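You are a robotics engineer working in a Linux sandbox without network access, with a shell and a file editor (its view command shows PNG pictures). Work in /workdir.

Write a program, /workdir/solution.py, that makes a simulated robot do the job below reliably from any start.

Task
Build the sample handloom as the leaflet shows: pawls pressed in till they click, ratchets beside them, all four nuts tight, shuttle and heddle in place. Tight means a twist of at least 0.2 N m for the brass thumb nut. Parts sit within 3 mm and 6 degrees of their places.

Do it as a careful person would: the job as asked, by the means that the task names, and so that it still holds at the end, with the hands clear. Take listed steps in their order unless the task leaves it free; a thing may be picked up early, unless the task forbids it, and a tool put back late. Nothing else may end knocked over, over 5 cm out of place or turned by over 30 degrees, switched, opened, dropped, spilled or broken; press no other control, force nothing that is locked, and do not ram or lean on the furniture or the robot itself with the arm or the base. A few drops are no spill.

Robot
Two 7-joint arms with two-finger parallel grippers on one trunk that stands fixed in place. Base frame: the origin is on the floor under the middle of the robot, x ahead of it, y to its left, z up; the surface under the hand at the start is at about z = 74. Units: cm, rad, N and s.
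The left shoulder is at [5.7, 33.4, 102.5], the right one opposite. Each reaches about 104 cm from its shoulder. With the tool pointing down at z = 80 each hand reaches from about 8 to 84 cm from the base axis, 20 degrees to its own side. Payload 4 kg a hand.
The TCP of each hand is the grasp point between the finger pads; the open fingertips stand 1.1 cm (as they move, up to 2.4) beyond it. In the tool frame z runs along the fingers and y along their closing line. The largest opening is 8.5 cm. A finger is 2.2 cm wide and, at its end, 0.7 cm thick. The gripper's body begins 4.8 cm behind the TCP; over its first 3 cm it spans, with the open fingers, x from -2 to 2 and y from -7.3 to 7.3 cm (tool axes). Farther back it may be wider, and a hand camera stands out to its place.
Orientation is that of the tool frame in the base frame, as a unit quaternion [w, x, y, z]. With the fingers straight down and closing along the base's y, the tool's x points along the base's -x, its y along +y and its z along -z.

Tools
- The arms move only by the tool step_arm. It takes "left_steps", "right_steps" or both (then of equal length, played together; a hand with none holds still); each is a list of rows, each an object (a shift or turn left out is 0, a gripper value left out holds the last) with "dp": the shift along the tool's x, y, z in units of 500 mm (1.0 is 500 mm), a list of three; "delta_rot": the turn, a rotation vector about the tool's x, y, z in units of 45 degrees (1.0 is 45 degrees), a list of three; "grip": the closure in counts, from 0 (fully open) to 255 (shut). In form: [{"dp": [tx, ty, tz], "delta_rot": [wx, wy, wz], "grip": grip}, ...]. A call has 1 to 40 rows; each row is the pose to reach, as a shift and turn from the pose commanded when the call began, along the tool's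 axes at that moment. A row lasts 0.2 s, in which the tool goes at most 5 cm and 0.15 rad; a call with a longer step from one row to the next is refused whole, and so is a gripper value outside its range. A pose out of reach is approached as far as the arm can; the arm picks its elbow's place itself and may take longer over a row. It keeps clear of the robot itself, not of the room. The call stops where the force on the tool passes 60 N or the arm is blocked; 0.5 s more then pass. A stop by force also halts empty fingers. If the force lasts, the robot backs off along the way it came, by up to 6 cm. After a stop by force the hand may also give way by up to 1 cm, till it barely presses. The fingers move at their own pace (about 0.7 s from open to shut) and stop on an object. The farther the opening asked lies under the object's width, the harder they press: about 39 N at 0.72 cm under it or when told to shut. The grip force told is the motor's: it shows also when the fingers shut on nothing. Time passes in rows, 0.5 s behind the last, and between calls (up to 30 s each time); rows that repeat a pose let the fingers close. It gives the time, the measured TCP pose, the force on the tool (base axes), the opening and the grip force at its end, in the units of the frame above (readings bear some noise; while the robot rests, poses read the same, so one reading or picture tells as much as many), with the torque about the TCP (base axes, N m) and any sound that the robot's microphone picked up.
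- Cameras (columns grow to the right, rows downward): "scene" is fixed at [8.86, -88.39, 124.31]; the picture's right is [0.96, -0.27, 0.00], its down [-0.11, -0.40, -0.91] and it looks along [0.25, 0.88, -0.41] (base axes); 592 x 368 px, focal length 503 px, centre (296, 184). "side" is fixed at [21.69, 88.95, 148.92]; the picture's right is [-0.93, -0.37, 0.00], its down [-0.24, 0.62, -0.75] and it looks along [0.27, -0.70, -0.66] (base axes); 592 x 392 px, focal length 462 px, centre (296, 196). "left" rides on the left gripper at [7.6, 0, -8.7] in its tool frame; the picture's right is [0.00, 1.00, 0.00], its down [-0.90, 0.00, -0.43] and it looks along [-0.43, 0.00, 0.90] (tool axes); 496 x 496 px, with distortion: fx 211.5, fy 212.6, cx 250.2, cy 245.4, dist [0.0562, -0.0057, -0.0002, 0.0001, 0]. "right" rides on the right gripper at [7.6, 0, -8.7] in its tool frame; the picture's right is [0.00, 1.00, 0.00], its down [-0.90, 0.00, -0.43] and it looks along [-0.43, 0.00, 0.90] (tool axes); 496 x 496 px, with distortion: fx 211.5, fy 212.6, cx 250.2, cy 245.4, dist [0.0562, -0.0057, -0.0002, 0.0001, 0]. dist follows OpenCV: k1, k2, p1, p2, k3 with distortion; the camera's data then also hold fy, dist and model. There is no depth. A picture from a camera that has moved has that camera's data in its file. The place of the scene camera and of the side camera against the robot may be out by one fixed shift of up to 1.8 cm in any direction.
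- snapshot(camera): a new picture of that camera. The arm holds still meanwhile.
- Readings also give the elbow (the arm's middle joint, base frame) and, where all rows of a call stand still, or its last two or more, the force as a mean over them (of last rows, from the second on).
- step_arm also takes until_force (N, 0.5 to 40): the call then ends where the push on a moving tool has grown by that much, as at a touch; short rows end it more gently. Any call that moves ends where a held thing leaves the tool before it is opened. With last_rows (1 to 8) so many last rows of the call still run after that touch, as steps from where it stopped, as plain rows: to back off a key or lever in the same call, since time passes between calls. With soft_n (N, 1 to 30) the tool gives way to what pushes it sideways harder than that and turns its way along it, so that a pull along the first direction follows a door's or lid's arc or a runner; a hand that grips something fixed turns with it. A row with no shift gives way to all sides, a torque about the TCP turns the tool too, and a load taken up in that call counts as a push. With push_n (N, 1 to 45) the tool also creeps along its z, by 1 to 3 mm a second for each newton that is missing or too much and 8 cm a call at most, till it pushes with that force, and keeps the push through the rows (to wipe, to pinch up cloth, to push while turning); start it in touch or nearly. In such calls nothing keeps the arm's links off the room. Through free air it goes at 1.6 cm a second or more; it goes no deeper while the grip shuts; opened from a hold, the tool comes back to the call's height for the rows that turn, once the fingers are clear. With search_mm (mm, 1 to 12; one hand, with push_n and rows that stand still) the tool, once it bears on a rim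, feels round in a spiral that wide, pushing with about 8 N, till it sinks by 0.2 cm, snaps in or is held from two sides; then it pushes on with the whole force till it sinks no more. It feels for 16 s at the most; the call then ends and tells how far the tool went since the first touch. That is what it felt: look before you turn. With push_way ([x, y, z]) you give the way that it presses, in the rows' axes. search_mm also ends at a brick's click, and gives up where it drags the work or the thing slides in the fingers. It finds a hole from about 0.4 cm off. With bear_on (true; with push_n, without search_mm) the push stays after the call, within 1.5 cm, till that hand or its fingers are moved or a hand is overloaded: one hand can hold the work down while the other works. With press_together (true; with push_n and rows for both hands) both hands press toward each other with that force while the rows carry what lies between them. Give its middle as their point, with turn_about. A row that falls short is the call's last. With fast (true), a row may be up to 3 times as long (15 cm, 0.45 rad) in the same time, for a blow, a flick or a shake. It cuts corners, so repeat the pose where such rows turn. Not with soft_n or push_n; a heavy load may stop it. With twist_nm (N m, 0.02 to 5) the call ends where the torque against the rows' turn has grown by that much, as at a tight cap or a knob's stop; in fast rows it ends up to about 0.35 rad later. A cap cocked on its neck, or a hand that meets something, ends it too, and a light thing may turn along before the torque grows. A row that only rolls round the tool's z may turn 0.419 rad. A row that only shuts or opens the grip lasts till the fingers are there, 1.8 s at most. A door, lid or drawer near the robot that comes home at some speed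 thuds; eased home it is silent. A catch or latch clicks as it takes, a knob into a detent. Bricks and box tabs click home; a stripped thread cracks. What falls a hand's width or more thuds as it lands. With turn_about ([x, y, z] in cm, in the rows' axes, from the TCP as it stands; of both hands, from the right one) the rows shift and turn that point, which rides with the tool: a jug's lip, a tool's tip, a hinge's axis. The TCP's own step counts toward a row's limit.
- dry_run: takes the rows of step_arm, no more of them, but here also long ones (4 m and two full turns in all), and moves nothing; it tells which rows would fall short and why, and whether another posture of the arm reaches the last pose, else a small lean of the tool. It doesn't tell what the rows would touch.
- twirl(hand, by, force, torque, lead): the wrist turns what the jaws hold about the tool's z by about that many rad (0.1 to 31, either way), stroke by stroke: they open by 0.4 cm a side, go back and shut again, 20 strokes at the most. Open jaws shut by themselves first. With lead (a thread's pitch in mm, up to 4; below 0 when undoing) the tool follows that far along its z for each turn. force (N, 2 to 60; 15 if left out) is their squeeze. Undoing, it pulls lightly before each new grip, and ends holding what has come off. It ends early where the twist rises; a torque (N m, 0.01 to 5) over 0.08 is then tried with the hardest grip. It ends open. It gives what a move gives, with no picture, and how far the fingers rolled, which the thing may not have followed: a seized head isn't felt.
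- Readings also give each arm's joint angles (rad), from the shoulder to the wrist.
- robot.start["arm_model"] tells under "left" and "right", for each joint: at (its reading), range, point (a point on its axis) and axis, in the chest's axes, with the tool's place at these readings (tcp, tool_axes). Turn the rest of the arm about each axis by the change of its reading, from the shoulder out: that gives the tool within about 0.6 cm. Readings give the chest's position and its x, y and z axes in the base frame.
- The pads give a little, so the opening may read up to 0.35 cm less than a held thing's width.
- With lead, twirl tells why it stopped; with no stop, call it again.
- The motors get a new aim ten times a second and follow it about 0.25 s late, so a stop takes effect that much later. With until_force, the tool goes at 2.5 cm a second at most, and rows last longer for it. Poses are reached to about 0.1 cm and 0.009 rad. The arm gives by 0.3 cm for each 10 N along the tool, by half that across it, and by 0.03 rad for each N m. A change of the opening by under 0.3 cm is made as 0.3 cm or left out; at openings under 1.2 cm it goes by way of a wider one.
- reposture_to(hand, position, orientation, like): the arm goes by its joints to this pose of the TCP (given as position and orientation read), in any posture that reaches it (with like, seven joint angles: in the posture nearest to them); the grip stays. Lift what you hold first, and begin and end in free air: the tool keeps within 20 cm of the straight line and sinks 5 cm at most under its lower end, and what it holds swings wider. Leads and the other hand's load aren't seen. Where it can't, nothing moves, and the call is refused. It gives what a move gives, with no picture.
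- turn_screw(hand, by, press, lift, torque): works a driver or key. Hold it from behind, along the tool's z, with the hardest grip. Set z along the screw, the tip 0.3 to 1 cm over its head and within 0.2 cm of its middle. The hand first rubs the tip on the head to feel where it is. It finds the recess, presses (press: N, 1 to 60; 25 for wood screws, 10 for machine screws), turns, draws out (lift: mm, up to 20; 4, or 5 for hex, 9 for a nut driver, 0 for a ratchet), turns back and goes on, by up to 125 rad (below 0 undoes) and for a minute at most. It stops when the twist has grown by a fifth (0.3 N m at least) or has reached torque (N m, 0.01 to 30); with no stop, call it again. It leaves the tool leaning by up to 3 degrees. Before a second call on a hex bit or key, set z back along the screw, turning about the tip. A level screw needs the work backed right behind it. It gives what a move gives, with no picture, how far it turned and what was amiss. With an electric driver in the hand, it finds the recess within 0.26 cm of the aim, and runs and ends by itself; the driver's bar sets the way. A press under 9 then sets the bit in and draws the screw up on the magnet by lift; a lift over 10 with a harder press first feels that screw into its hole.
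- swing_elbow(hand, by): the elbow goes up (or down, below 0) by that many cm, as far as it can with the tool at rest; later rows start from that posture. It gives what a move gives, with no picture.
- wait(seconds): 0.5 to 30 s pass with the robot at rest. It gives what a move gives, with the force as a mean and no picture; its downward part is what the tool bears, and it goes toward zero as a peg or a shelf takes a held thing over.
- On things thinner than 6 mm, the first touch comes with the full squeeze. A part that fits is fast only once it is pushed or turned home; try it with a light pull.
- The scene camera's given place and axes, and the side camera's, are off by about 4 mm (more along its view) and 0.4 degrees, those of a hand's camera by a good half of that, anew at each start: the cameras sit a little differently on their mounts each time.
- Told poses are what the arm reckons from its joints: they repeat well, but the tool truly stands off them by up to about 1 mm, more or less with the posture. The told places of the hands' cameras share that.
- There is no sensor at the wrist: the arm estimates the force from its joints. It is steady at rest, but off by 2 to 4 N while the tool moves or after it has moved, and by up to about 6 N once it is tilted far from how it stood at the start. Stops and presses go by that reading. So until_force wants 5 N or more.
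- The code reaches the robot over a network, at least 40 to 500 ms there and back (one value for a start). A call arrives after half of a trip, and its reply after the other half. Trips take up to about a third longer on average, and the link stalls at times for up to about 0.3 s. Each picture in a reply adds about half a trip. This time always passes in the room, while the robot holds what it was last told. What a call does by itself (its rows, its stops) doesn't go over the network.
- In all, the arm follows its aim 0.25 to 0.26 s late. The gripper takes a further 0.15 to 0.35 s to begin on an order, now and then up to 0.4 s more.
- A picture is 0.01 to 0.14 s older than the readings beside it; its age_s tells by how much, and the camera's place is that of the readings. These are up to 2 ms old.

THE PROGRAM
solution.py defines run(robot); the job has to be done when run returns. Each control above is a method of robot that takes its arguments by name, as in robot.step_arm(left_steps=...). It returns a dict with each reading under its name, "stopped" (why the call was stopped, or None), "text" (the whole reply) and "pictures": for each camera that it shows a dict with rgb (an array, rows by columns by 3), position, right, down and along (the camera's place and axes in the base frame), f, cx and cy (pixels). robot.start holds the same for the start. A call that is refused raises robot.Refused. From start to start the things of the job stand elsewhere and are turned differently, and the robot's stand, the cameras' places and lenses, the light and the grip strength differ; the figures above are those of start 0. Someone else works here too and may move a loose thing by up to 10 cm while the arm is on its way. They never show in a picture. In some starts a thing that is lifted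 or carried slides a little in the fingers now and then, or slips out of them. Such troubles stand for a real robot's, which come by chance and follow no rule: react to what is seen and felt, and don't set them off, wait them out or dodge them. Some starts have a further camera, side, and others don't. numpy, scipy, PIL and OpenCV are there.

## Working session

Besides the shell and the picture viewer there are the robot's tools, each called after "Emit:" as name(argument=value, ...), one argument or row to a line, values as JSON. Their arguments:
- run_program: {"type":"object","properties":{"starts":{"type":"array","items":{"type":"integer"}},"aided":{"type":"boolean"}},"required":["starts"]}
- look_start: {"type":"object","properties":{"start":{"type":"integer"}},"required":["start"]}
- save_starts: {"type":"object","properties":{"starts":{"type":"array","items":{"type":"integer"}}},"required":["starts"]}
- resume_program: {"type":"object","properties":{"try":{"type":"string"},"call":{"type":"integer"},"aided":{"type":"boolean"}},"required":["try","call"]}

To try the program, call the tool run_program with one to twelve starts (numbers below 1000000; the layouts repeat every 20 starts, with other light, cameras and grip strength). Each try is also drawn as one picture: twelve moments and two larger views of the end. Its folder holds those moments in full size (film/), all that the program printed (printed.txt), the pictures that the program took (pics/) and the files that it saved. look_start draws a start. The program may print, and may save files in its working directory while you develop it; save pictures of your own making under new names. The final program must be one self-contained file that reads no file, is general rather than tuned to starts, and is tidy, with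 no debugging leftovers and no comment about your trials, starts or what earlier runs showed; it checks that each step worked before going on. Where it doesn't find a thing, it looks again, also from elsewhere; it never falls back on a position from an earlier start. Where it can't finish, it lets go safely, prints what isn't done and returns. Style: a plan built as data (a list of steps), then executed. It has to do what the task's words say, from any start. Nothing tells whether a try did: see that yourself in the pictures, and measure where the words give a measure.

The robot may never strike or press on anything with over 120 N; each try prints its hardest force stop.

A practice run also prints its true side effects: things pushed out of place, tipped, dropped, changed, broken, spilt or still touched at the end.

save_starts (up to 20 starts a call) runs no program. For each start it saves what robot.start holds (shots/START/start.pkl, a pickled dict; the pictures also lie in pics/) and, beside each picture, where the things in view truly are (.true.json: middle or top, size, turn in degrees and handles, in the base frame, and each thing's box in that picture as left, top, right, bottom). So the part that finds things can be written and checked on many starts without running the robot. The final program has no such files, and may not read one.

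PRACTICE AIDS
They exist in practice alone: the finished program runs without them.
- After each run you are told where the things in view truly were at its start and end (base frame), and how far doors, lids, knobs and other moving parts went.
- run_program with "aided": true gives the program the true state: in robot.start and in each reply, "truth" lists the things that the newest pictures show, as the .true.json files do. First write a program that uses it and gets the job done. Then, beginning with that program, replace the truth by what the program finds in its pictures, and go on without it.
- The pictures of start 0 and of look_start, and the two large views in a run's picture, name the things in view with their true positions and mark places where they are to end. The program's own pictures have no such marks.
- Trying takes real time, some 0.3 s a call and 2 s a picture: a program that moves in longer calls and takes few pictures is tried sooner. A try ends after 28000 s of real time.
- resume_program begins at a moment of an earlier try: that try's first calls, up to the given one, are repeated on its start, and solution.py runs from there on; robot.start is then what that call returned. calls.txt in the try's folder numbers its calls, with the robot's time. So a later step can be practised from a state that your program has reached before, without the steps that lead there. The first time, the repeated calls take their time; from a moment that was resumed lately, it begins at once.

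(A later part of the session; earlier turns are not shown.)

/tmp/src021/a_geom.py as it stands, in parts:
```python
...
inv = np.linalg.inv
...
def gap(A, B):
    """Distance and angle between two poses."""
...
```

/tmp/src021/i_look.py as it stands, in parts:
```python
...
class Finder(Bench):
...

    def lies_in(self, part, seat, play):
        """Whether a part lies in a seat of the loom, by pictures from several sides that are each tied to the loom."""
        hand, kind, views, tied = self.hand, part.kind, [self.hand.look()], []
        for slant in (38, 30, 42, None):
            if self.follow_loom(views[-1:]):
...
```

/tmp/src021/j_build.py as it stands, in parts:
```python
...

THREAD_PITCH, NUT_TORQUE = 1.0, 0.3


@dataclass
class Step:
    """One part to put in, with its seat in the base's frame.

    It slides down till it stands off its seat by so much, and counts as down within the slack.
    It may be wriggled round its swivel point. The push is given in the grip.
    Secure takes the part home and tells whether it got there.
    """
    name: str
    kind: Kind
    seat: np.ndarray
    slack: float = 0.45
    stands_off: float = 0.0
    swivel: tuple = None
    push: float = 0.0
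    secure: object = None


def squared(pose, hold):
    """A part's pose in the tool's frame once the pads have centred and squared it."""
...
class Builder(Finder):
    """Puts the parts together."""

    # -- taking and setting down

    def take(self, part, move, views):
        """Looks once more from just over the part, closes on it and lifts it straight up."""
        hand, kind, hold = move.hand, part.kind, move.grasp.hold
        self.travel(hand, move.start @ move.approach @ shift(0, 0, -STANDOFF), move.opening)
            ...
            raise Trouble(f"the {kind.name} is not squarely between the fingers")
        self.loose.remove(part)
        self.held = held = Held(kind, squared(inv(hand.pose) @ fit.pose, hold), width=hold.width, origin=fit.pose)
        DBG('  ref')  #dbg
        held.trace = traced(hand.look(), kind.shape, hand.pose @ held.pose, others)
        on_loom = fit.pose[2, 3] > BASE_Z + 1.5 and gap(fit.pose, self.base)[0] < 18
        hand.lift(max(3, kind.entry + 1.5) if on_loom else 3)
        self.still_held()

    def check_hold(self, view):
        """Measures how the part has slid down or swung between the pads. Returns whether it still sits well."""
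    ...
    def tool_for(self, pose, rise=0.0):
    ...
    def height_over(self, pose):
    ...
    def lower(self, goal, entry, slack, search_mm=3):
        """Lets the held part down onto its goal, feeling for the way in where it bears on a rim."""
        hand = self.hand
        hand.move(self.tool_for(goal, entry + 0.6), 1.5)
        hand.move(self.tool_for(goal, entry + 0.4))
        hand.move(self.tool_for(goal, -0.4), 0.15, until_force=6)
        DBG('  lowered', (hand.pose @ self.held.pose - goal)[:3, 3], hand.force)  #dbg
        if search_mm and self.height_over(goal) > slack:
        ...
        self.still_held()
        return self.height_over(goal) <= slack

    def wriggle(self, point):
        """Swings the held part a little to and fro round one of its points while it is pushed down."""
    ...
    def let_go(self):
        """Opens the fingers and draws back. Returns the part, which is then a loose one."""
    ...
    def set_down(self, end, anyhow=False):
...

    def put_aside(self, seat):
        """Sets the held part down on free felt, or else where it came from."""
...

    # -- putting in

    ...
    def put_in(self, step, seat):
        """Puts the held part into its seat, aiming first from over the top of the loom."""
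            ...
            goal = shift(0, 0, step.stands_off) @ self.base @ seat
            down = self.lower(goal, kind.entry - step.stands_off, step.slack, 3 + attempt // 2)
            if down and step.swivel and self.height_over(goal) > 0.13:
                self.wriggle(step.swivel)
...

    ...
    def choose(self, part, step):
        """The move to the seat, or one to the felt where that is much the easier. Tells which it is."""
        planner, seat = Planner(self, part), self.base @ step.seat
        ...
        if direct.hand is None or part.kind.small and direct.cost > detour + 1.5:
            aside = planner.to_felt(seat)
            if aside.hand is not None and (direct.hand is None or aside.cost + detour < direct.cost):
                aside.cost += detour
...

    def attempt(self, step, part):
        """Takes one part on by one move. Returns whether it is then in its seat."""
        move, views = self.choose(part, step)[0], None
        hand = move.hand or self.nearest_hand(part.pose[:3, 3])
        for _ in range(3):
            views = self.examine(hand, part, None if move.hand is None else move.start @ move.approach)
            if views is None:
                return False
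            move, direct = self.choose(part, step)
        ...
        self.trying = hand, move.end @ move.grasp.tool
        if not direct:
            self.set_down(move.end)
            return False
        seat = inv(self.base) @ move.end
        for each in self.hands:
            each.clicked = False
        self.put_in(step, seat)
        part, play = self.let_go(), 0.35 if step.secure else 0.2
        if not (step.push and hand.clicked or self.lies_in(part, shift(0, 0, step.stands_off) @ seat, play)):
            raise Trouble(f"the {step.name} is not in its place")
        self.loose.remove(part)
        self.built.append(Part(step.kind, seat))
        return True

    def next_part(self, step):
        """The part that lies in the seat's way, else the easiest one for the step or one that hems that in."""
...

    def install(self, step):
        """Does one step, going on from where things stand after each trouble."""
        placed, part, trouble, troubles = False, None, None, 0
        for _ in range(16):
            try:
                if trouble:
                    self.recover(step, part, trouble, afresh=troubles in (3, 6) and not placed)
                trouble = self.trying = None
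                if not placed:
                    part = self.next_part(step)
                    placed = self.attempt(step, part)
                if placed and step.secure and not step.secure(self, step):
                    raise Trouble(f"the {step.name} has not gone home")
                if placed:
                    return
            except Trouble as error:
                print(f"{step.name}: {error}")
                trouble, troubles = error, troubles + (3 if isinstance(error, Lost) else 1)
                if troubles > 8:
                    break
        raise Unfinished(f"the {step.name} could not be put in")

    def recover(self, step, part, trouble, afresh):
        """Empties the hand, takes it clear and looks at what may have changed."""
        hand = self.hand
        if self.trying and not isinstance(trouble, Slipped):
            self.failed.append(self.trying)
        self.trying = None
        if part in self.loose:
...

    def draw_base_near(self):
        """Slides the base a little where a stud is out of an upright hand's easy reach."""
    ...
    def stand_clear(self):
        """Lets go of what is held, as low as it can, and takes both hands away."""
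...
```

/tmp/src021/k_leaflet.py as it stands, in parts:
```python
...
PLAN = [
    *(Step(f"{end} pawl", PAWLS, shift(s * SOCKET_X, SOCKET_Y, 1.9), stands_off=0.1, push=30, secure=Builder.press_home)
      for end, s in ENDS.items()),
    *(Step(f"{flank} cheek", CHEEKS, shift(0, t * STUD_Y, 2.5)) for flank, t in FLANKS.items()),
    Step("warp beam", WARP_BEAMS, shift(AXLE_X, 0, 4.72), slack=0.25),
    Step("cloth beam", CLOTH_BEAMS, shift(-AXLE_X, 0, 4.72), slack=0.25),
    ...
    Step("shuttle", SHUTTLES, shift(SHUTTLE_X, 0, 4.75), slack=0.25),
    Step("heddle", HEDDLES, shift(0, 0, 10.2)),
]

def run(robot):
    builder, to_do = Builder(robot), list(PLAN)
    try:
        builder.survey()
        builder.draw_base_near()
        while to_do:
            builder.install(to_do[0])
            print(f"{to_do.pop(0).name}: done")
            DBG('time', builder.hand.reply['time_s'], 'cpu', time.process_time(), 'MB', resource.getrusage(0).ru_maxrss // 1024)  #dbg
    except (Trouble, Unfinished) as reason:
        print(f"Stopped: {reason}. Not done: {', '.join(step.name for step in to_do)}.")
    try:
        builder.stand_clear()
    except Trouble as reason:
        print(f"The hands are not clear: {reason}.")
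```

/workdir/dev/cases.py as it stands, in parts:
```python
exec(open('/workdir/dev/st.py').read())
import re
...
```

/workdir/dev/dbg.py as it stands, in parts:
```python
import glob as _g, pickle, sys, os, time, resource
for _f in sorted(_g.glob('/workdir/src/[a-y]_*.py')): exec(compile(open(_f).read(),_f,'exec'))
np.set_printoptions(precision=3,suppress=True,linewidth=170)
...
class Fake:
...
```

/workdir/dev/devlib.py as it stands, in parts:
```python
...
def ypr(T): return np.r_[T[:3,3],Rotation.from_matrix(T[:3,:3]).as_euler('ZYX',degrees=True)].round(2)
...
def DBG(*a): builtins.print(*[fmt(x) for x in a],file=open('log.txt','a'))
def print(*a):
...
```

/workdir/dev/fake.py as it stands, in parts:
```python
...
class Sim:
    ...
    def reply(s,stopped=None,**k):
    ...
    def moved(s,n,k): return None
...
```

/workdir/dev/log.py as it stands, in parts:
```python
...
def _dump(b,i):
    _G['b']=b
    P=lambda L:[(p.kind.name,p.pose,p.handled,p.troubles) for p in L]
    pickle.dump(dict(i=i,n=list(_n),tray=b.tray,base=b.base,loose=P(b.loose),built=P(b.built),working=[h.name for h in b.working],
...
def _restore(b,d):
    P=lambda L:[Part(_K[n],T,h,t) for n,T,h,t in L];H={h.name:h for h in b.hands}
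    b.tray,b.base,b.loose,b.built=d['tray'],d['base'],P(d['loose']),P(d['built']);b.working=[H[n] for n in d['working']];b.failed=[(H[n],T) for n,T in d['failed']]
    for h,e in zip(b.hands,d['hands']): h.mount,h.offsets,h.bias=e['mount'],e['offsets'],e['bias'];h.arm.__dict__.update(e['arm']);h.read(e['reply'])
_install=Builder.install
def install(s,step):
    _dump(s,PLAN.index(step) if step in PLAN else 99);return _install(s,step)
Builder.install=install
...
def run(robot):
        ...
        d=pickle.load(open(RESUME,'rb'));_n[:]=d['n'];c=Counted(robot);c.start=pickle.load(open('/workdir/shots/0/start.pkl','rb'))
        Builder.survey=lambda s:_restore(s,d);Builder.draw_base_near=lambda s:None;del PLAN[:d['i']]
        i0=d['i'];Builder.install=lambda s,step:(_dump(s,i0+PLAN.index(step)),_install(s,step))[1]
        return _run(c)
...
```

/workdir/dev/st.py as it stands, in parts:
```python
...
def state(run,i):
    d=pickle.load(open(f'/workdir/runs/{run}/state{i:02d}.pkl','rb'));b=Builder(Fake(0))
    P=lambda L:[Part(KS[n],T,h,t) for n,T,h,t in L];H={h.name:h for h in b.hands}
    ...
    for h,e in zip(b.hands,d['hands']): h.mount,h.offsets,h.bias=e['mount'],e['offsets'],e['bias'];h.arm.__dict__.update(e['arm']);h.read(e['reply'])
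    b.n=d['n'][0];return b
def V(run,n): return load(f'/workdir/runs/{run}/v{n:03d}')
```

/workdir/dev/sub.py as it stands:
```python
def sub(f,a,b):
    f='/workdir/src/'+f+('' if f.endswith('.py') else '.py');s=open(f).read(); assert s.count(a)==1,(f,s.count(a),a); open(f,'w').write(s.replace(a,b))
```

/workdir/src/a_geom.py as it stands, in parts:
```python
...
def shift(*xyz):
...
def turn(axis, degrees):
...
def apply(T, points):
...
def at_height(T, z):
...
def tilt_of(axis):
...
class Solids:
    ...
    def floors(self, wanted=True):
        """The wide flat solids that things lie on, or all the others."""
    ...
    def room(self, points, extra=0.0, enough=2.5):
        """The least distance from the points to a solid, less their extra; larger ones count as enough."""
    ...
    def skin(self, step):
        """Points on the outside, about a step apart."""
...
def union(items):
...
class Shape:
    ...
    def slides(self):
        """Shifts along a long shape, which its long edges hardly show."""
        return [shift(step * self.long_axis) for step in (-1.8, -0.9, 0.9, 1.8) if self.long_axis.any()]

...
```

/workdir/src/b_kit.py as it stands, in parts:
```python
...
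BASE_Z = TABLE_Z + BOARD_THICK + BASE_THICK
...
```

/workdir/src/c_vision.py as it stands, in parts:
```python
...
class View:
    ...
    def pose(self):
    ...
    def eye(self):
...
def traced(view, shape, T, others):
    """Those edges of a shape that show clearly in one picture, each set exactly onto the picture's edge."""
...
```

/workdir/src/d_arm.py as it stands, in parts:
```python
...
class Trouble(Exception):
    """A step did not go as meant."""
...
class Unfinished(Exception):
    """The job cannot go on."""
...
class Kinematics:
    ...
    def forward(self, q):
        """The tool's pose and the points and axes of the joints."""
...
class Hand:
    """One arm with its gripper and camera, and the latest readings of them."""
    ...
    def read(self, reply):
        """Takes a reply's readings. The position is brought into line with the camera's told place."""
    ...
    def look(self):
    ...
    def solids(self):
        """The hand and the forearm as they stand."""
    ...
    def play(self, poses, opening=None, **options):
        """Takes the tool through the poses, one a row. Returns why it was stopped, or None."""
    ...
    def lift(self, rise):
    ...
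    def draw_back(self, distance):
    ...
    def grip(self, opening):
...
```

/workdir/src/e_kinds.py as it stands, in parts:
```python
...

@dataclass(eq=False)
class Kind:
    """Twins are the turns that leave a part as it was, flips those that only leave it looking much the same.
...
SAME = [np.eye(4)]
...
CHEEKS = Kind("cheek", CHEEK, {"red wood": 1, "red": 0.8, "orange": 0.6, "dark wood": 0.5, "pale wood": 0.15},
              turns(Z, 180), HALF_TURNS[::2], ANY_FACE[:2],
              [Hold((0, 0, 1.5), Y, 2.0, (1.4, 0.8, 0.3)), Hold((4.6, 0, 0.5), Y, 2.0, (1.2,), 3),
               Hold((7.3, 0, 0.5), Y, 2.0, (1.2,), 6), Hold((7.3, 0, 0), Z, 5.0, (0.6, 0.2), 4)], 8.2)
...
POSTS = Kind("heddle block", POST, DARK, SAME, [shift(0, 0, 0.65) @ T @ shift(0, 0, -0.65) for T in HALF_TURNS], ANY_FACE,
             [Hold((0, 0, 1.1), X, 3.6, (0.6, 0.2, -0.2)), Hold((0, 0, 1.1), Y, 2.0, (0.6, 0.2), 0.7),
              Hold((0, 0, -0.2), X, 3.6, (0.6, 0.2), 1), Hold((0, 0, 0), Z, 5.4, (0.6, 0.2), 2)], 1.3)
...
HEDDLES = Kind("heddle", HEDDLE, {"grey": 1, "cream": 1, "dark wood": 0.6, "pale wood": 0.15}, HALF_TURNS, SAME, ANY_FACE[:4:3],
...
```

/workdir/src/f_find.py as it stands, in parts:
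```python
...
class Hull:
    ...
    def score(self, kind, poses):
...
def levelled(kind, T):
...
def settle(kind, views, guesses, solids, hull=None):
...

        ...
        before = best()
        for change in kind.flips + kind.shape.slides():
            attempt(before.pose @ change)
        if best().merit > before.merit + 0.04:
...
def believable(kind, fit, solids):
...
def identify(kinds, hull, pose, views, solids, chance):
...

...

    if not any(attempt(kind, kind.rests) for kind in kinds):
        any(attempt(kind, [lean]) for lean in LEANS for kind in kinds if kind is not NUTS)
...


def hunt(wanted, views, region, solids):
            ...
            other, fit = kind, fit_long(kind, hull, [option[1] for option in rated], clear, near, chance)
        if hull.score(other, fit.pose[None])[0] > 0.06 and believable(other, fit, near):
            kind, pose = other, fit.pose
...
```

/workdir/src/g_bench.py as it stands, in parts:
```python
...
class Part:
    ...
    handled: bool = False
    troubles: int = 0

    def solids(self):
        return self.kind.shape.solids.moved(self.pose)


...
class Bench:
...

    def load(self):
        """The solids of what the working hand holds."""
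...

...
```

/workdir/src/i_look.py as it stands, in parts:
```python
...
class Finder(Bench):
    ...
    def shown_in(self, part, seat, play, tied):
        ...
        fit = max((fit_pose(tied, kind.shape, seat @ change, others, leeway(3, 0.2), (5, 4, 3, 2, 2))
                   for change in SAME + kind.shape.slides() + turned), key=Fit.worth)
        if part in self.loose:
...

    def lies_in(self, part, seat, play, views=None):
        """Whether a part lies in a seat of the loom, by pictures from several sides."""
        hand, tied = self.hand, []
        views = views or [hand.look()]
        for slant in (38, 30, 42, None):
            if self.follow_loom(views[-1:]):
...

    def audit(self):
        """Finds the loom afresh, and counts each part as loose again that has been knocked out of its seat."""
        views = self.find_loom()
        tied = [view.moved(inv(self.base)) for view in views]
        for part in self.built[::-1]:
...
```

```bash
cd /workdir && sed -i "s#_g.glob('/workdir/src/\[a-y\]_\*.py')#_g.glob(os.environ.get('SRC','/workdir/src')+'/[a-y]_*.py')#" dev/dbg.py; export OMP_NUM_THREADS=1; for r in 021_start69 020_start56; do SRC=/tmp/src021 python3 dev/t_survey.py $r bearing; done;  SRC=/tmp/src021 python3 dev/t_survey.py 020_start51 cloth; SRC=/tmp/src021 python3 dev/t_survey.py 021_start61 nut; python3 dev/t_survey.py 021_start69 bearing -v | tail -22;  python3 dev/t_survey.py 020_start56 bearing -v | tail -12; grep "^found heddle bl" runs/021_start69/log.txt runs/020_start56/log.txt
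```

```text
021_start69 .76 .85 .77 .72 .75 .71 13s
020_start56 .85 .84 .84 .85 .81 .62 12s
020_start51 .67 2s
021_start61 .78 .72 .55 !thumb nut 0.17/23 t21~46 .59 3s
     bearing block [ 50.17  40.28  75.19 156.29   0.     0.  ] -> [ 50.25  40.18  75.48 158.51   0.    -0.  ] 3.29 0.76 509
     bearing block [50.34 46.34 75.18 -3.89  0.    0.  ] -> [50.63 46.33 75.51  0.01 -0.   -0.01] 3.35 0.85 475
     bearing block [ 31.06  35.99  75.19 103.79   0.     0.  ] -> [ 31.01  36.09  75.45 108.29   0.01  -0.01] 3.21 0.77 454
     heddle block [65.82 39.4  76.31 65.11  0.    0.  ] -> [ 65.58  39.92  76.62 104.82  -0.     0.  ] 3.13 0.72 505
     heddle block [59.37 39.77 77.33  2.47  0.    0.  ] -> [ 58.32  40.93  77.59  89.67   0.   179.98] 2.76 0.35 564
     bearing block [59.37 39.77 77.33  2.47  0.    0.  ] -> [ 58.99  40.7   79.82   8.15 -37.51 165.27] 2.66 0.35 527
     heddle block [59.37 39.77 77.33  2.47  0.    0.  ] -> [ 59.23  40.3   76.94 -66.75  14.36 -43.03] 2.67 0.32 591
     bearing block [59.37 39.77 77.33  2.47  0.    0.  ] -> [ 59.75  40.53  76.61 168.39 -21.04 -58.8 ] 2.67 0.42 447
     heddle block [59.37 39.77 77.33  2.47  0.    0.  ] -> [ 59.31  40.09  77.09 151.61  41.38   0.23] 2.62 0.29 523
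     bearing block [59.37 39.77 77.33  2.47  0.    0.  ] -> [  59.26   40.29   77.43    6.09  -43.93 -179.53] 2.63 0.30 542
     heddle block [59.37 39.77 77.33  2.47  0.    0.  ] -> [ 59.21  40.57  77.37 -80.76  46.09 -90.32] 2.71 0.31 613
     bearing block [59.37 39.77 77.33  2.47  0.    0.  ] -> [  59.56   39.72   76.99  -19.78   52.88 -115.26] 2.68 0.36 483
     heddle block [59.37 39.77 77.33  2.47  0.    0.  ] -> [ 59.25  40.47  76.86  -6.07  23.25 -45.03] 2.67 0.31 582
     bearing block [59.37 39.77 77.33  2.47  0.    0.  ] -> [  59.99   40.01   76.33   -3.17   -1.86 -142.6 ] 2.60 0.32 537
     heddle block [59.37 39.77 77.33  2.47  0.    0.  ] -> [59.58 40.83 77.66  0.08 -0.01 -0.01] 3.00 0.75 374
     bearing block [ 33.1   28.16  75.19 162.69   0.     0.  ] -> [ 33.14  28.11  75.47 171.8    0.01  -0.  ] 3.09 0.71 493
021_start69 .76 .85 .77 .72 .75 .71 17s
     heddle block [ 84.5   28.51  76.7  117.44   0.     0.  ] -> [ 84.45  28.57  76.7  124.85   0.     0.02] 3.17 0.81 396
     heddle block [ 73.79  24.06  77.52 175.32   0.     0.  ] -> [73.74 23.37 77.52 -2.22  0.   -0.02] 2.97 0.62 494
     heddle block [ 73.79  24.06  77.52 175.32   0.     0.  ] -> [ 73.7   23.39  79.19 156.62   0.94 -73.46] 2.75 0.40 635
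     heddle block [ 73.79  24.06  77.52 175.32   0.     0.  ] -> [  73.47   24.09   78.22  169.68   41.18 -153.03] 2.70 0.31 649
     heddle block [ 73.79  24.06  77.52 175.32   0.     0.  ] -> [ 74.21  24.36  78.33  79.55  47.24 -82.31] 2.72 0.37 677
     heddle block [ 73.79  24.06  77.52 175.32   0.     0.  ] -> [  73.72   23.88   77.44 -166.97    1.31  -18.61] 2.71 0.40 479
     heddle block [ 73.79  24.06  77.52 175.32   0.     0.  ] -> [73.74 23.37 77.52 -2.24  0.   -0.02] 2.97 0.62 494
     heddle block [ 73.79  24.06  77.52 175.32   0.     0.  ] -> [  73.68   23.87   76.73 -168.69   22.74 -102.54] 2.70 0.33 660
     heddle block [ 73.79  24.06  77.52 175.32   0.     0.  ] -> [ 73.83  23.45  78.6  175.29   1.27 -60.28] 2.76 0.40 657
     heddle block [ 73.79  24.06  77.52 175.32   0.     0.  ] -> [ 73.93  23.7   76.87  98.88 -75.88  81.01] 2.72 0.41 544
     heddle block [ 73.79  24.06  77.52 175.32   0.     0.  ] -> [ 73.89  23.66  79.52  82.53  44.8  -83.81] 2.70 0.34 649
020_start56 .85 .83 .84 .85 .81 .62 14s
runs/021_start69/log.txt:found heddle block [65.57 39.94 76.65 104.65 0 0] 0.76
runs/021_start69/log.txt:found heddle block [59.58 40.83 77.66 0.08 0 -0.01] 0.75
runs/020_start56/log.txt:found heddle block [73.73 23.38 77.5 -2.03 0 -0.02] 0.81
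runs/020_start56/log.txt:found heddle block [84.45 28.57 76.7 124.85 0 0.02] 0.81
```

```bash
cd /workdir && cat > /tmp/p.py <<'E'
exec(open('/workdir/dev/sub.py').read())
sub('f_find','''    if not any(attempt(kind, kind.rests) for kind in kinds):''','''    if not any(attempt(kind, kind.rests) for kind in kinds * 3):''')
sub('f_find','''        if hull.score(other, fit.pose[None])[0] > 0.06''','''        if DEBUG: print('  hunt', kind.name, '%.2f' % score, ypr(pose), '->', ypr(fit.pose), '%.2f' % fit.support, fit.count, hull.score(other, fit.pose[None]), believable(other, fit, near))  #dbg
        if hull.score(other, fit.pose[None])[0] > 0.06''')
E
python3 /tmp/p.py; export OMP_NUM_THREADS=1;  python3 dev/t_survey.py 020_start51 cloth -v; grep "found cloth" runs/020_start51/log.txt
```

```text
  hunt cloth beam 0.94 [ 39.11 -31.52  77.05 -89.92   0.     0.  ] -> [ 39.32 -31.48  77.15 -89.9   -0.    -0.01] 0.46 863 [0.925] False
  hunt cloth beam 0.07 [ 38.21 -32.06  74.94  89.89   0.     0.  ] -> [ 39.67 -31.48  77.15  90.12   0.    -0.01] 0.67 797 [0.] True
020_start51  MISSING cloth beam 4s
found cloth beam [39.67 -31.48 77.14 90.12 0 -0.02] 0.67
```

```bash
cd /workdir && cat > /tmp/p.py <<'E'
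exec(open('/workdir/dev/sub.py').read())
sub('a_geom','''        return [shift(step * self.long_axis) for step in (-1.8, -0.9, 0.9, 1.8) if self.long_axis.any()]''',
'''        return [shift(step * self.long_axis) for step in ((0, -0.6, 0.6, -1.2, 1.2, -1.9, 1.9) if self.long_axis.any() else (0,))]''')
sub('f_find','''        for change in kind.flips + kind.shape.slides():
            attempt(before.pose @ change)''','''        for flip, slide in itertools.product(kind.flips, kind.shape.slides()):
            attempt(before.pose @ flip @ slide)''')
sub('i_look','SAME + kind.shape.slides() + turned','kind.shape.slides() + turned')

# ---- builder
sub('j_build','''    It may be wriggled round its swivel point. The push is given in the grip.
    Secure takes the part home and tells whether it got there.
    """
    name: str
    kind: Kind
    seat: np.ndarray
''','''    It may be wriggled round its swivel point, or led in edge first. The push is given in the grip.
    Secure takes the part home and tells whether it got there.
    """
    name: str
    kind: Kind
    seat: np.ndarray
''')
sub('j_build','''    swivel: tuple = None
''','''    swivel: tuple = None
    edge_first: bool = False
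''')
sub('j_build','''THREAD_PITCH, NUT_TORQUE = 1.0, 0.3

''','''THREAD_PITCH, NUT_TORQUE = 1.0, 0.3

# The heddle's way into its slots, leaning on its front lower edge: that edge's place across and along them and its
# height over their rims, then the lean and the pitch. One end goes in first, and the edge then finds the front walls.
EDGE_FIRST = np.array([(-0.2, -0.3, 0.7, 25, 1.2), (-0.2, -0.3, -0.03, 25, 1.2), (-0.2, 0.22, -0.03, 25, 1.2),
                       (-0.2, 0.22, -0.3, 25, 0), (-0.2, 0, -0.3, 25, 0), (-0.72, 0, -0.33, 25, 0),
                       (-0.88, 0, -0.42, 0, 0), (-0.6, 0, -1.1, 0, 0)])

''')
sub('j_build','''    def take(self, part, move, views):
        """Looks once more from just over the part, closes on it and lifts it straight up."""
''','''    def close_on(self, part, move, views):
        """Looks once more from just over the part and closes the fingers on it. Returns how it is held."""
''')
sub('j_build','''        self.loose.remove(part)
        self.held = held = Held(kind, squared(inv(hand.pose) @ fit.pose, hold), width=hold.width, origin=fit.pose)
        DBG('  ref')  #dbg
        held.trace = traced(hand.look(), kind.shape, hand.pose @ held.pose, others)
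        on_loom = fit.pose[2, 3] > BASE_Z + 1.5 and gap(fit.pose, self.base)[0] < 18
        hand.lift(max(3, kind.entry + 1.5) if on_loom else 3)
        self.still_held()
''','''        return Held(kind, squared(inv(hand.pose) @ fit.pose, hold), width=hold.width, origin=fit.pose)

    def trace_hold(self):
        hand, held = self.hand, self.held
        DBG('  ref')  #dbg
        held.trace = traced(hand.look(), held.kind.shape, hand.pose @ held.pose, self.solids())

    def take(self, part, move, views):
        """Closes on a loose part and lifts it straight up."""
        self.held = self.close_on(part, move, views)
        self.loose.remove(part)
        self.trace_hold()
        on_loom = part.pose[2, 3] > BASE_Z + 1.5 and gap(part.pose, self.base)[0] < 18
        self.hand.lift(max(3, part.kind.entry + 1.5) if on_loom else 3)
        self.still_held()

    def back_away(self, hand):
        hand.draw_back(2 * STANDOFF)
        self.rest(hand)

    def hand_over(self, offer, seat):
        """Holds the part out and lets the other hand take it. Returns that hand's move to the seat."""
        giver, given, taker, views = self.hand, self.held, offer.taker, []
        self.travel(giver, self.tool_for(offer.end))
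        self.check_hold(giver.look())
        with self.standing_by(taker) as part:
            try:
                move = Planner(self, part, hands=[taker]).to_seat(seat)
                if move.hand is None or not self.measure(taker, part, move.start @ move.approach, views):
                    raise Trouble(f"the {taker.name} hand cannot take the {part.kind.name} over")
                move.start = min(part.pose @ part.kind.twins, key=lambda T: gap(T, move.start)[1])
                taken = self.close_on(part, move, views)
            except Trouble:
                self.back_away(taker)
                raise
        self.held, self.working = replace(taken, origin=None), [taker]
        with self.standing_by(giver):
            giver.grip(given.width + 2 * LET_GO)
            self.back_away(giver)
        self.trace_hold()
        return move
''')
sub('j_build','''        hand.move(self.tool_for(goal, entry + 0.6), 1.5)
        hand.move(self.tool_for(goal, entry + 0.4))
        hand.move(self.tool_for(goal, -0.4), 0.15, until_force=6)
''','''        if self.height_over(goal) > entry:
            hand.move(self.tool_for(goal, entry + 0.6), 1.5)
            hand.move(self.tool_for(goal, entry + 0.4))
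        hand.move(self.tool_for(goal, -0.4), 0.15, until_force=6)
''')
sub('j_build','''        return self.height_over(goal) <= slack

''','''        return -0.6 < self.height_over(goal) <= slack

    def lead_in(self, seat):
        """Levels the heddle on the rims of its slots and leads it into them. Returns whether it got past the rims."""
        hand, held, goal = self.hand, self.held, self.base @ seat
        entry, beside = held.kind.entry, self.base @ shift(0.9, 0, 0) @ seat
        hand.play([self.tool_for(T, entry + rise) for T, rise in ((goal, 2.5), (beside, 2.5), (beside, 1.2))])
        hand.move(self.tool_for(beside, entry - 1), 0.15, until_force=7)
        self.still_held()
        short = entry - self.height_over(goal)
        DBG('  touched', short, hand.force)  #dbg
        if abs(short) > 0.85:
            return False
        held.pose = inv(hand.pose) @ shift(0, 0, short) @ hand.pose @ held.pose
        edge = shift(held.kind.shape.skin.min(0) * (1, 0, 1))
        rims = shift(0, 0, entry) @ self.base @ shift(seat[:3, 3] + edge[2, 3] * Z)
        way = np.concatenate([np.linspace(a, b, 8)[1:] for a, b in zip(EDGE_FIRST, EDGE_FIRST[1:])])
        tools = [self.tool_for(rims @ shift(x, y, z) @ turn(X, -pitch) @ turn(Y, -lean) @ inv(edge) @ at_height(seat, 0))
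                 for x, y, z, lean, pitch in way]
        hand.lift(1)
        hand.move(tools[0], 1.0)
        stopped = hand.play(tools, until_force=18)
        DBG('  led in', stopped, ypr(inv(goal) @ hand.pose @ held.pose), hand.force)  #dbg
        self.still_held()
        return not stopped

''')
sub('j_build','''            down = self.lower(goal, kind.entry - step.stands_off, step.slack, 3 + attempt // 2)
''','''            if step.edge_first:
                down = self.lead_in(seat) and self.lower(goal, kind.entry, step.slack, 0)
            else:
                down = self.lower(goal, kind.entry - step.stands_off, step.slack, 3 + attempt // 2)
''')
sub('j_build','''        """The move to the seat, or one to the felt where that is much the easier. Tells which it is."""''',
'''        """The move to the seat, or a first one towards it where that is much the easier. Tells which it is."""''')
sub('j_build','''            aside = planner.to_felt(seat)
''','''            fallen = not part.kind.small and levelled(part.kind, part.pose)[1] + tilt_of(part.pose[:3, 2]) > 30
            aside = planner.to_other_hand(seat) if fallen else planner.to_felt(seat)
''')
sub('j_build','''        if not direct:
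            self.set_down(move.end)
            return False
''','''        if move.taker:
            move, hand = self.hand_over(move, self.base @ step.seat), move.taker
            self.trying = hand, move.end @ move.grasp.tool
        elif not direct:
            self.set_down(move.end)
            return False
''')
E
python3 /tmp/p.py; python3 - <<'E'
import re
s=open('/workdir/src/j_build.py').read()
print(s[s.index('    def put_aside'):s.index('    # -- putting in')])
E
```

```text
    def put_aside(self, seat):
        """Sets the held part down on free felt, or else where it came from."""
        hand, held = self.hand, self.held
        planner = Planner(self, Part(held.kind, hand.pose @ held.pose))
        ends, index = (), None
        if held.kind.small:
            ends, costs = planner.resting_places(seat[:3, 3], [(np.eye(4), 0)] + [(rest, 4) for rest in held.kind.rests[1:]])
            tools = ends.reshape(-1, 4, 4) @ inv(held.pose)
            costs = costs + leaning(tools, 30, 62) + turning(tools, hand.pose)
            index = planner.easiest(hand, tools, costs, (held.width + LET_GO,), 3, 40)[1]
        end = held.origin if index is None else ends[index]
        self.trying = hand, self.tool_for(end)
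        self.set_down(end, anyhow=True)
```

```bash
cd /workdir && cat > /tmp/p.py <<'E'
exec(open('/workdir/dev/sub.py').read())
sub('j_build','''        """Sets the held part down on free felt, or else where it came from."""
        hand, held = self.hand, self.held
        planner = Planner(self, Part(held.kind, hand.pose @ held.pose))
        ends, index = (), None
        if held.kind.small:
            ends, costs = planner.resting_places(seat[:3, 3], [(np.eye(4), 0)] + [(rest, 4) for rest in held.kind.rests[1:]])
            tools = ends.reshape(-1, 4, 4) @ inv(held.pose)
            costs = costs + leaning(tools, 30, 62) + turning(tools, hand.pose)
            index = planner.easiest(hand, tools, costs, (held.width + LET_GO,), 3, 40)[1]
        end = held.origin if index is None else ends[index]
''','''        """Sets the held part down on free felt, or else where it came from. A long one goes back to its rack."""
        hand, held, end = self.hand, self.held, self.held.origin
        if held.kind.small or end is None or self.on_loom(end):
            planner = Planner(self, Part(held.kind, hand.pose @ held.pose))
            rests = [(rest @ twin, 4 * (rank > 0)) for rank, rest in enumerate(held.kind.rests)
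                     for twin in (SAME if held.kind.small else held.kind.twins[:4])]
            ends, costs = planner.resting_places(seat[:3, 3], rests)
            tools = ends.reshape(-1, 4, 4) @ inv(held.pose)
            costs = costs + leaning(tools, 30, 62) + turning(tools, hand.pose)
            index = planner.easiest(hand, tools, costs, (held.width + LET_GO,), 3, 40)[1]
            end = end if index is None else ends[index]
        if end is None:
            raise Unfinished(f"there is no room to set the {held.kind.name} down")
''')
sub('j_build','''        on_loom = part.pose[2, 3] > BASE_Z + 1.5 and gap(part.pose, self.base)[0] < 18
        self.hand.lift(max(3, part.kind.entry + 1.5) if on_loom else 3)
''','''        self.hand.lift(max(3, part.kind.entry + 1.5) if self.on_loom(part.pose) else 3)
''')
sub('g_bench','''    def load(self):''','''    def on_loom(self, T):
        x, y, z = apply(inv(self.base), T[:3, 3])
        return abs(x) < 13 and abs(y) < 15 and z > 1

    def load(self):''')
sub('j_build','''@dataclass
class Step:''','''@dataclass(eq=False)
class Step:''')
sub('j_build','''    """Puts the parts together."""

''','''    """Puts the parts together, step by step."""

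    def __init__(self, robot, plan):
        super().__init__(robot)
        self.to_do, self.troubles = list(plan), dict.fromkeys(plan, 0)

''')
sub('g_bench','''    troubles: int = 0

    def solids''','''    troubles: int = 0
    step: object = None

    def solids''')
sub('j_build','''        """Takes one part on by one move. Returns whether it is then in its seat."""
''','''        """Takes one part on by one move. Returns whether it is then in its seat."""
        for hand in self.hands:
            hand.clicked = False
        seat = min(step.seat @ step.kind.twins, key=lambda T: gap(self.base @ T, part.pose)[1])
        if part.kind is step.kind and gap(self.base @ seat, part.pose)[0] < 0.4 and self.confirm(step, part, seat):
            return True
''')
sub('j_build','''        for each in self.hands:
            each.clicked = False
        self.put_in(step, seat)
        part, play = self.let_go(), 0.35 if step.secure else 0.2
        if not (step.push and hand.clicked or self.lies_in(part, shift(0, 0, step.stands_off) @ seat, play)):
            raise Trouble(f"the {step.name} is not in its place")
        self.loose.remove(part)
        self.built.append(Part(step.kind, seat))
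        return True
''','''        hand.clicked = False
        self.put_in(step, seat)
        if not self.confirm(step, self.let_go(), seat):
            raise Trouble(f"the {step.name} is not in its place")
        return True

    def confirm(self, step, part, seat):
        """Counts a loose part as built if it has clicked into its seat or shows in it."""
        seated = step.push and self.hand.clicked
        seated = seated or self.lies_in(part, shift(0, 0, step.stands_off) @ seat, 0.35 if step.secure else 0.2)
        if seated:
            self.loose.remove(part)
            self.built.append(Part(step.kind, seat, step=step))
        return seated

    def audit(self):
        """Finds the loom afresh, and takes up the step again of each part that has been knocked out of its seat."""
        views = self.find_loom()
        tied = [view.moved(inv(self.base)) for view in views]
        for part in self.built[::-1]:
            over = union(later.solids() for later in self.built[self.built.index(part) + 1:])
            if part.step.secure or over.room(apply(shift(0, 0, 1) @ part.pose, part.kind.shape.skin)) < -0.3:
                continue
            if not (self.shown_in(part, part.pose, 0.3, tied) or self.lies_in(part, part.pose, 0.3)):
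                print(f"{part.step.name}: it has come out of its place")
                self.built.remove(part)
                self.loose.append(Part(part.kind, self.base @ part.pose, handled=True))
                self.to_do.insert(0, part.step)
                self.troubles[part.step] += 2
''')
s=open('/workdir/src/i_look.py').read()
s=s[:s.index('\n    def audit(')]
open('/workdir/src/i_look.py','w').write(s)
sub('i_look','''    def lies_in(self, part, seat, play, views=None):
        """Whether a part lies in a seat of the loom, by pictures from several sides."""
        hand, tied = self.hand, []
        views = views or [hand.look()]
''','''    def lies_in(self, part, seat, play):
        """Whether a part lies in a seat of the loom, by pictures from several sides."""
        hand, views, tied = self.hand, [self.hand.look()], []
''')
s=open('/workdir/src/j_build.py').read()
a=s.index('    def install(');b=s.index('    def recover(')
s=s[:a]+'''    def install(self, step):
        """Does one step, going on from where things stand after each trouble, unless an earlier one is then undone."""
        placed, part, trouble = False, None, None
        for _ in range(16):
            if self.troubles[step] > 8:
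                break
            try:
                if trouble:
                    self.recover(step, part, trouble, afresh=self.troubles[step] in (3, 6) and not placed)
                trouble = self.trying = None
                if not placed and step is not self.to_do[0]:
                    return
                if not placed:
                    part = self.next_part(step)
                    placed = self.attempt(step, part)
                if placed and step.secure and not step.secure(self, step):
                    raise Trouble(f"the {step.name} has not gone home")
                if placed:
                    print(f"{step.name}: done")
                    self.to_do.remove(step)
                    return
            except Trouble as error:
                print(f"{step.name}: {error}")
                trouble = error
                self.troubles[step] += 3 if isinstance(error, Lost) else 1
        raise Unfinished(f"the {step.name} could not be put in")

'''+s[b:]
open('/workdir/src/j_build.py','w').write(s)
sub('j_build','''        self.find_loom()
        if afresh:''','''        self.audit()
        if afresh:''')
sub('k_leaflet','''shift(0, 0, 10.2)),''','''shift(0, 0, 10.2), edge_first=True),''')
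s=open('/workdir/src/k_leaflet.py').read()
s=s[:s.index('def run(')]+'''def run(robot):
    builder = Builder(robot, PLAN)
    try:
        builder.survey()
        builder.draw_base_near()
        while builder.to_do:
            builder.install(builder.to_do[0])
            DBG('time', builder.hand.reply['time_s'], 'cpu', time.process_time(), 'MB', resource.getrusage(0).ru_maxrss // 1024)  #dbg
            if not builder.to_do:
                builder.audit()
    except (Trouble, Unfinished) as reason:
        print(f"Stopped: {reason}. Not done: {', '.join(step.name for step in builder.to_do) or 'the last check'}.")
    try:
        builder.stand_clear()
    except Trouble as reason:
        print(f"The hands are not clear: {reason}.")
'''
open('/workdir/src/k_leaflet.py','w').write(s)

s=open('/workdir/dev/log.py').read()
s=s.replace("P=lambda L:[(p.kind.name,p.pose,p.handled,p.troubles) for p in L]","P=lambda L:[(p.kind.name,p.pose,p.handled,p.troubles) for p in L]")
s=s.replace("b.tray,b.base,b.loose,b.built=d['tray'],d['base'],P(d['loose']),P(d['built']);","b.tray,b.base,b.loose,b.built=d['tray'],d['base'],P(d['loose']),P(d['built'])\n    for p in b.built: p.step=min((s for s in PLAN if s.kind is p.kind),key=lambda s:gap(s.seat,p.pose)[0]);b.to_do.remove(p.step)\n    ")
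s=s.replace("    _dump(s,PLAN.index(step) if step in PLAN else 99);return _install(s,step)","    i=PLAN.index(step)\n    while i in _G.setdefault('seen',set()): i+=20\n    _G['seen'].add(i);_dump(s,i);return _install(s,step)")
s=s.replace(";del PLAN[:d['i']]\n        i0=d['i'];Builder.install=lambda s,step:(_dump(s,i0+PLAN.index(step)),_install(s,step))[1]","")
open('/workdir/dev/log.py','w').write(s)
s=open('/workdir/dev/st.py').read().replace('Builder(Fake(0))','Builder(Fake(0),PLAN)').replace("    b.n=d['n'][0]","    for p in b.built: p.step=min((s for s in PLAN if s.kind is p.kind),key=lambda s:gap(s.seat,p.pose)[0])\n    b.n=d['n'][0]")
open('/workdir/dev/st.py','w').write(s)
E
python3 /tmp/p.py; cat > dev/drill.py <<'E'
# practice: a short plan, with each long part let fall once on its way
PLAN[:]=[s for s in PLAN if not s.kind.small or s.kind is POSTS]
_play=Hand.play;_D={}
def play(s,poses,opening=None,**o):
    b=_G.get('b');held=b and b.held
    if held and held.trace is not None and s is b.hand and not held.kind.small and not o and b.to_do:
        if 'rng' not in _D: _D['rng']=np.random.default_rng(int(abs(b.tray[1,3])*1e4))
        name=b.to_do[0].name
        if name not in _D: _D[name]=_D['rng'].uniform(2,32) if _D['rng'].random()<ODDS.get(held.kind.name,0) else 1e9
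        at=s.pose
        for k,T in enumerate(poses):
            _D[name]-=gap(at,T)[0];at=T
            if _D[name]<0 and k<len(poses)-1:
                _D[name]=1e9;DBG('DROP',ypr(T@held.pose))
                _play(s,poses[:k+1]);_play(s,poses[k+1:k+3],held.width+1.2);s.grip(0)
                return 'left the tool'
    return _play(s,poses,opening,**o)
Hand.play=play
ODDS={'cheek':0.7,'heddle':0.8,'warp beam':0.5,'cloth beam':0.5,'shuttle':0.6}
E
cat dev/t_sim.py; cat dev/fake.py | head -60
```

```text
exec(open('/workdir/dev/dbg.py').read());exec(open('/workdir/dev/gt.py').read());exec(open('/workdir/dev/fake.py').read())
def brief(r): return ''
KN={'bearing':BEARINGS,'post':POSTS,'cheek':CHEEKS,'nut':NUTS,'pawl':PAWLS,'heddle':HEDDLES,'shuttle':SHUTTLES,'cloth':CLOTH_BEAMS,'warp':WARP_BEAMS,'green':CLOTH_BEAMS,'cream':WARP_BEAMS}
def fit_pose(views,shape,guess,*a,**k): return Fit(guess,0.8,100)
def rate_pose(views,shape,T,*a): return Fit(T,0.8,100)
def settle(kind,views,g,*a): return Fit(g[0],0.8,100)
def fit_mount(v,s,T,*a): return T
def traced(v,s,*a): return s
def believable(*a): return True
def clearest(v,*a): return v
class S2(Sim):
    def gripped(s,n,w):
        s.h[n]['w']=w if w>0 or not s.want else s.want
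    want=0
    def step_arm(s,**k):
        r=Sim.step_arm(s,**k)
        if 'push_n' in k: r['text']='heard: snap'
        return r
    def twirl(s,hand,**k):
        s.t+=160;r=s.reply();r['text']='rose to the torque';r['fingers rolled']=38;return r
def _lower(s,goal,*a): s.hand.move(s.tool_for(goal),0.3);return True
Builder.lower=_lower
V='-v' in sys.argv
for k in [int(a) for a in sys.argv[1:] if a!='-v'] or range(20):
    t0=time.process_time();R=S2(k);G=gt(k)
    C=np.mean([T[:3,3] for n,_,T,_ in G if n=='pawl'],0)+(17,9.8,0);B=shift(C[0],C[1],BASE_Z)
    P=[]
    for n,sh,T,tl in G:
        if any(m==n and norm(T[:3,3]-U[:3,3])<0.5 for m,U in P): continue
        if n=='post' and tl>60: T=T@turn(X,90)
        P.append((n,T))
    nuts=[T for n,T in P if n=='nut'];rng=np.random.default_rng(k)
    while sum(n=='nut' for n,_ in P)<4:
        T=shift(C[0]+rng.uniform(-18,10),C[1]+rng.uniform(-43,-38),75.6)
        if all(norm(T[:3,3]-U[:3,3])>3.5 for n,U in P): P.append(('nut',T))
    def hunt(wanted,views,region,solids):
        if wanted[0] is BASES: return [(BASES,Fit(B,0.8,100))]
        return [(KN[n],Fit(T,0.8,100)) for n,T in P if KN[n] in wanted]
    log=[]
    def DBG(*a):
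        if a[0]=='move':
            log.append('%s:%s%s%.1f'%(''.join(w[0] for w in a[1].split()),a[2][0].upper(),'' if a[3] else '*',a[4]))
            if V: print(a)
        if a[0]=='shift base': log.append('shift%s %.1f'%(a[1][:2].round(1),a[2]));R.want=5.5
    _take=Builder.__dict__.get('_take',Builder.take);Builder._take=_take
    def take(s,part,move,views): R.want=move.grasp.hold.width;return _take(s,part,move,views)
    Builder.take=take
    import io,contextlib;o=io.StringIO()
    with contextlib.redirect_stdout(sys.stdout if V else o): run(R)
    print(k,C[:2].round(1),'t%.0f cpu%.0f'%(R.t,time.process_time()-t0),R.n,' '.join(log),[l for l in o.getvalue().split('\n') if l and not l.endswith('done')][:4],flush=True)
import json,glob
class Sim:
    "kinematic stand-in"
    class Refused(Exception): pass
    def __init__(s,k):
        s.start=d=pickle.load(open(f'/workdir/shots/{k}/start.pkl','rb'));s.t=0;s.h={};s.n=dict(rep=0,pic=0,short=0)
        tr={}
        for f in glob.glob(f'/workdir/shots/{k}/pics/*.true.json'):
            for t in json.load(open(f))['things']: tr[(t['name'],tuple(t['centre']))]=t
        d['truth']=list(tr.values())
        for n in ('left','right'):
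            H=Hand(s,n);s.h[n]=dict(arm=H.arm,q=H.joints,T=H.arm.forward(H.joints)[0],w=8.5)
        s.start={**d,**s.reply()}
    def reply(s,stopped=None,**k):
        r=dict(stopped=stopped,text='',time_s=round(s.t,1),**k)
        for n,h in s.h.items():
            x,y,z,w=Rotation.from_matrix(h['T'][:3,:3]).as_quat()
            r.update({n+'_position':list(h['T'][:3,3]),n+'_orientation':[w,x,y,z],n+'_joint angles':list(h['q']),n+'_grip_width':h['w'],n+'_wrist_force':[0,0,0]})
        return r
    def moved(s,n,k): return None
    def gripped(s,n,w): s.h[n]['w']=w
    def step_arm(s,left_steps=None,right_steps=None,**k):
        n='left' if left_steps else 'right';h=s.h[n];T0=P=h['T'];rows=left_steps or right_steps;assert len(rows)<=40;s.t+=0.8
        for r in rows:
            T=T0@shift(np.array(r['dp'])*50)@spin(np.array(r['delta_rot'])*np.pi/4);d,a=gap(P,T);assert d<=5 and a<=8.6,(d,a);P=T
            if 'grip' in r: s.gripped(n,8.5*(1-r['grip']/255))
            q=h['arm'].solve(T,h['q']);s.t+=0.2
            if q is None or (q<h['arm'].limits[:,0]).any() or (q>h['arm'].limits[:,1]).any(): s.n['short']+=1;continue
            h['q'],h['T']=q,T
            st=s.moved(n,k)
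            if st: return s.reply(st)
        return s.reply()
    def reposture_to(s,hand,position,orientation,like):
        h=s.h[hand];w,x,y,z=orientation;T=shift(position)@spin(Rotation.from_quat([x,y,z,w]).as_rotvec());q=h['arm'].solve(T,like);s.t+=10;s.n['rep']+=1
        if q is None: raise s.Refused()
        h['q'],h['T']=q,T;s.moved(hand,{});return s.reply()
    def snapshot(s,camera):
        T=s.h[camera]['T']@CAMERA;s.t+=0.5;s.n['pic']+=1
        return dict(pictures={camera:dict(f=211.5,fy=212.6,cx=250.2,cy=245.4,dist=(0.0562,-0.0057),rgb=np.zeros((496,496,3),np.uint8),position=T[:3,3],down=T[:3,1],along=T[:3,2])})
```

```bash
cd /workdir && python3 - <<'E'
s=open('dev/fake.py').read()
s=s.replace("n+'_wrist_force':[0,0,0]}","n+'_wrist_force':[0,0,0],n+'_elbow':list(h['arm'].forward(h['q'])[1][3])}")
open('dev/fake.py','w').write(s)
s=open('dev/t_sim.py').read()
s=s.replace("V='-v'","""_mv=Hand.move
def mv(s,T,step_cm=4.0,**o): return _mv(s,shift(0,0,1)@T if o.get('until_force')==7 and step_cm==0.15 else T,step_cm,**o)
Hand.move=mv
FLAT='-flat' in sys.argv;sys.argv=[a for a in sys.argv if a!='-flat']
if FLAT: PLAN[:]=[s for s in PLAN if not s.kind.small or s.kind is POSTS]
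_inst=Builder.install
def inst(s,step):
    if FLAT and step.kind in (CHEEKS,HEDDLES):
        p=min((p for p in s.loose if p.kind is step.kind),key=lambda p:p.pose[1,3]);sol=s.solids(p).floors(False)
        for _ in range(3000):
            T=shift(p.pose[0,3]+rng.normal(0,3),p.pose[1,3]+rng.normal(0,5),74.8+(1 if p.kind is CHEEKS else 0.6))@turn(Z,rng.normal(0,15)+90*(p.kind is HEDDLES)+180*rng.integers(2))@p.kind.rests[1]
            if sol.room(apply(T,p.kind.shape.skin))>0.05: p.pose=T;p.handled=True;log.append('<flat %s>'%ypr(T)[[0,1,3]].round());break
    return _inst(s,step)
Builder.install=inst
V='-v'""")
s=s.replace("_take=Builder.__dict__.get('_take',Builder.take)","_take=Builder.__dict__.get('_take',Builder.close_on)").replace("Builder.take=take","Builder.close_on=take")
open('dev/t_sim.py','w').write(s)
E
OMP_NUM_THREADS=1 timeout 570 python3 dev/t_sim.py -flat 0 1 2 3 4 5 6 7 8 9 2>&1 | cut -c1-520
```

```text
Traceback (most recent call last):
  File "/workdir/dev/t_sim.py", line 63, in <module>
    with contextlib.redirect_stdout(sys.stdout if V else o): run(R)
                                                             ~~~^^^
  File "/workdir/src/k_leaflet.py", line 34, in run
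    builder.install(builder.to_do[0])
    ~~~~~~~~~~~~~~~^^^^^^^^^^^^^^^^^^
  File "/workdir/dev/t_sim.py", line 35, in inst
    return _inst(s,step)
  File "/workdir/src/j_build.py", line 428, in install
    self.recover(step, part, trouble, afresh=self.troubles[step] in (3, 6) and not placed)
    ~~~~~~~~~~~~^^^^^^^^^^^^^^^^^^^^^^^^^^^^^^^^^^^^^^^^^^^^^^^^^^^^^^^^^^^^^^^^^^^^^^^^^^
  File "/workdir/src/j_build.py", line 465, in recover
    self.survey_again()
    ~~~~~~~~~~~~~~~~~^^
  File "/workdir/src/i_look.py", line 108, in survey_again
    self.collect(wanted, views, self.tray[:3, 3], 60)
    ~~~~~~~~~~~~^^^^^^^^^^^^^^^^^^^^^^^^^^^^^^^^^^^^^
  File "/workdir/src/i_look.py", line 75, in collect
    wanted.remove(kind)
    ~~~~~~~~~~~~~^^^^^^
ValueError: list.remove(x): x not in list
```

```bash
cd /workdir && OMP_NUM_THREADS=1 timeout 570 python3 dev/t_sim.py -flat -v 0 2>&1 | cut -c1-300 | head -20
```

```text
('move', 'left cheek', 'left', True, np.float64(1.88519021408307), array([  47.99,   30.  ,   79.81,   -2.  ,    0.  , -170.  ]), array([ 44.5 ,  18.8 ,  81.43,   0.  ,   0.  , 180.  ]), (0, 0, 1.5), 3.4)
left cheek: done
right cheek: no hand can take the cheek as it lies
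right cheek: no hand can take the cheek as it lies
right cheek: no hand can take the cheek as it lies
Traceback (most recent call last):
  File "/workdir/dev/t_sim.py", line 63, in <module>
    with contextlib.redirect_stdout(sys.stdout if V else o): run(R)
                                                             ~~~^^^
  File "/workdir/src/k_leaflet.py", line 34, in run
    builder.install(builder.to_do[0])
    ~~~~~~~~~~~~~~~^^^^^^^^^^^^^^^^^^
  File "/workdir/dev/t_sim.py", line 35, in inst
    return _inst(s,step)
  File "/workdir/src/j_build.py", line 428, in install
    self.recover(step, part, trouble, afresh=self.troubles[step] in (3, 6) and not placed)
    ~~~~~~~~~~~~^^^^^^^^^^^^^^^^^^^^^^^^^^^^^^^^^^^^^^^^^^^^^^^^^^^^^^^^^^^^^^^^^^^^^^^^^^
  File "/workdir/src/j_build.py", line 465, in recover
    self.survey_again()
    ~~~~~~~~~~~~~~~~~^^
```

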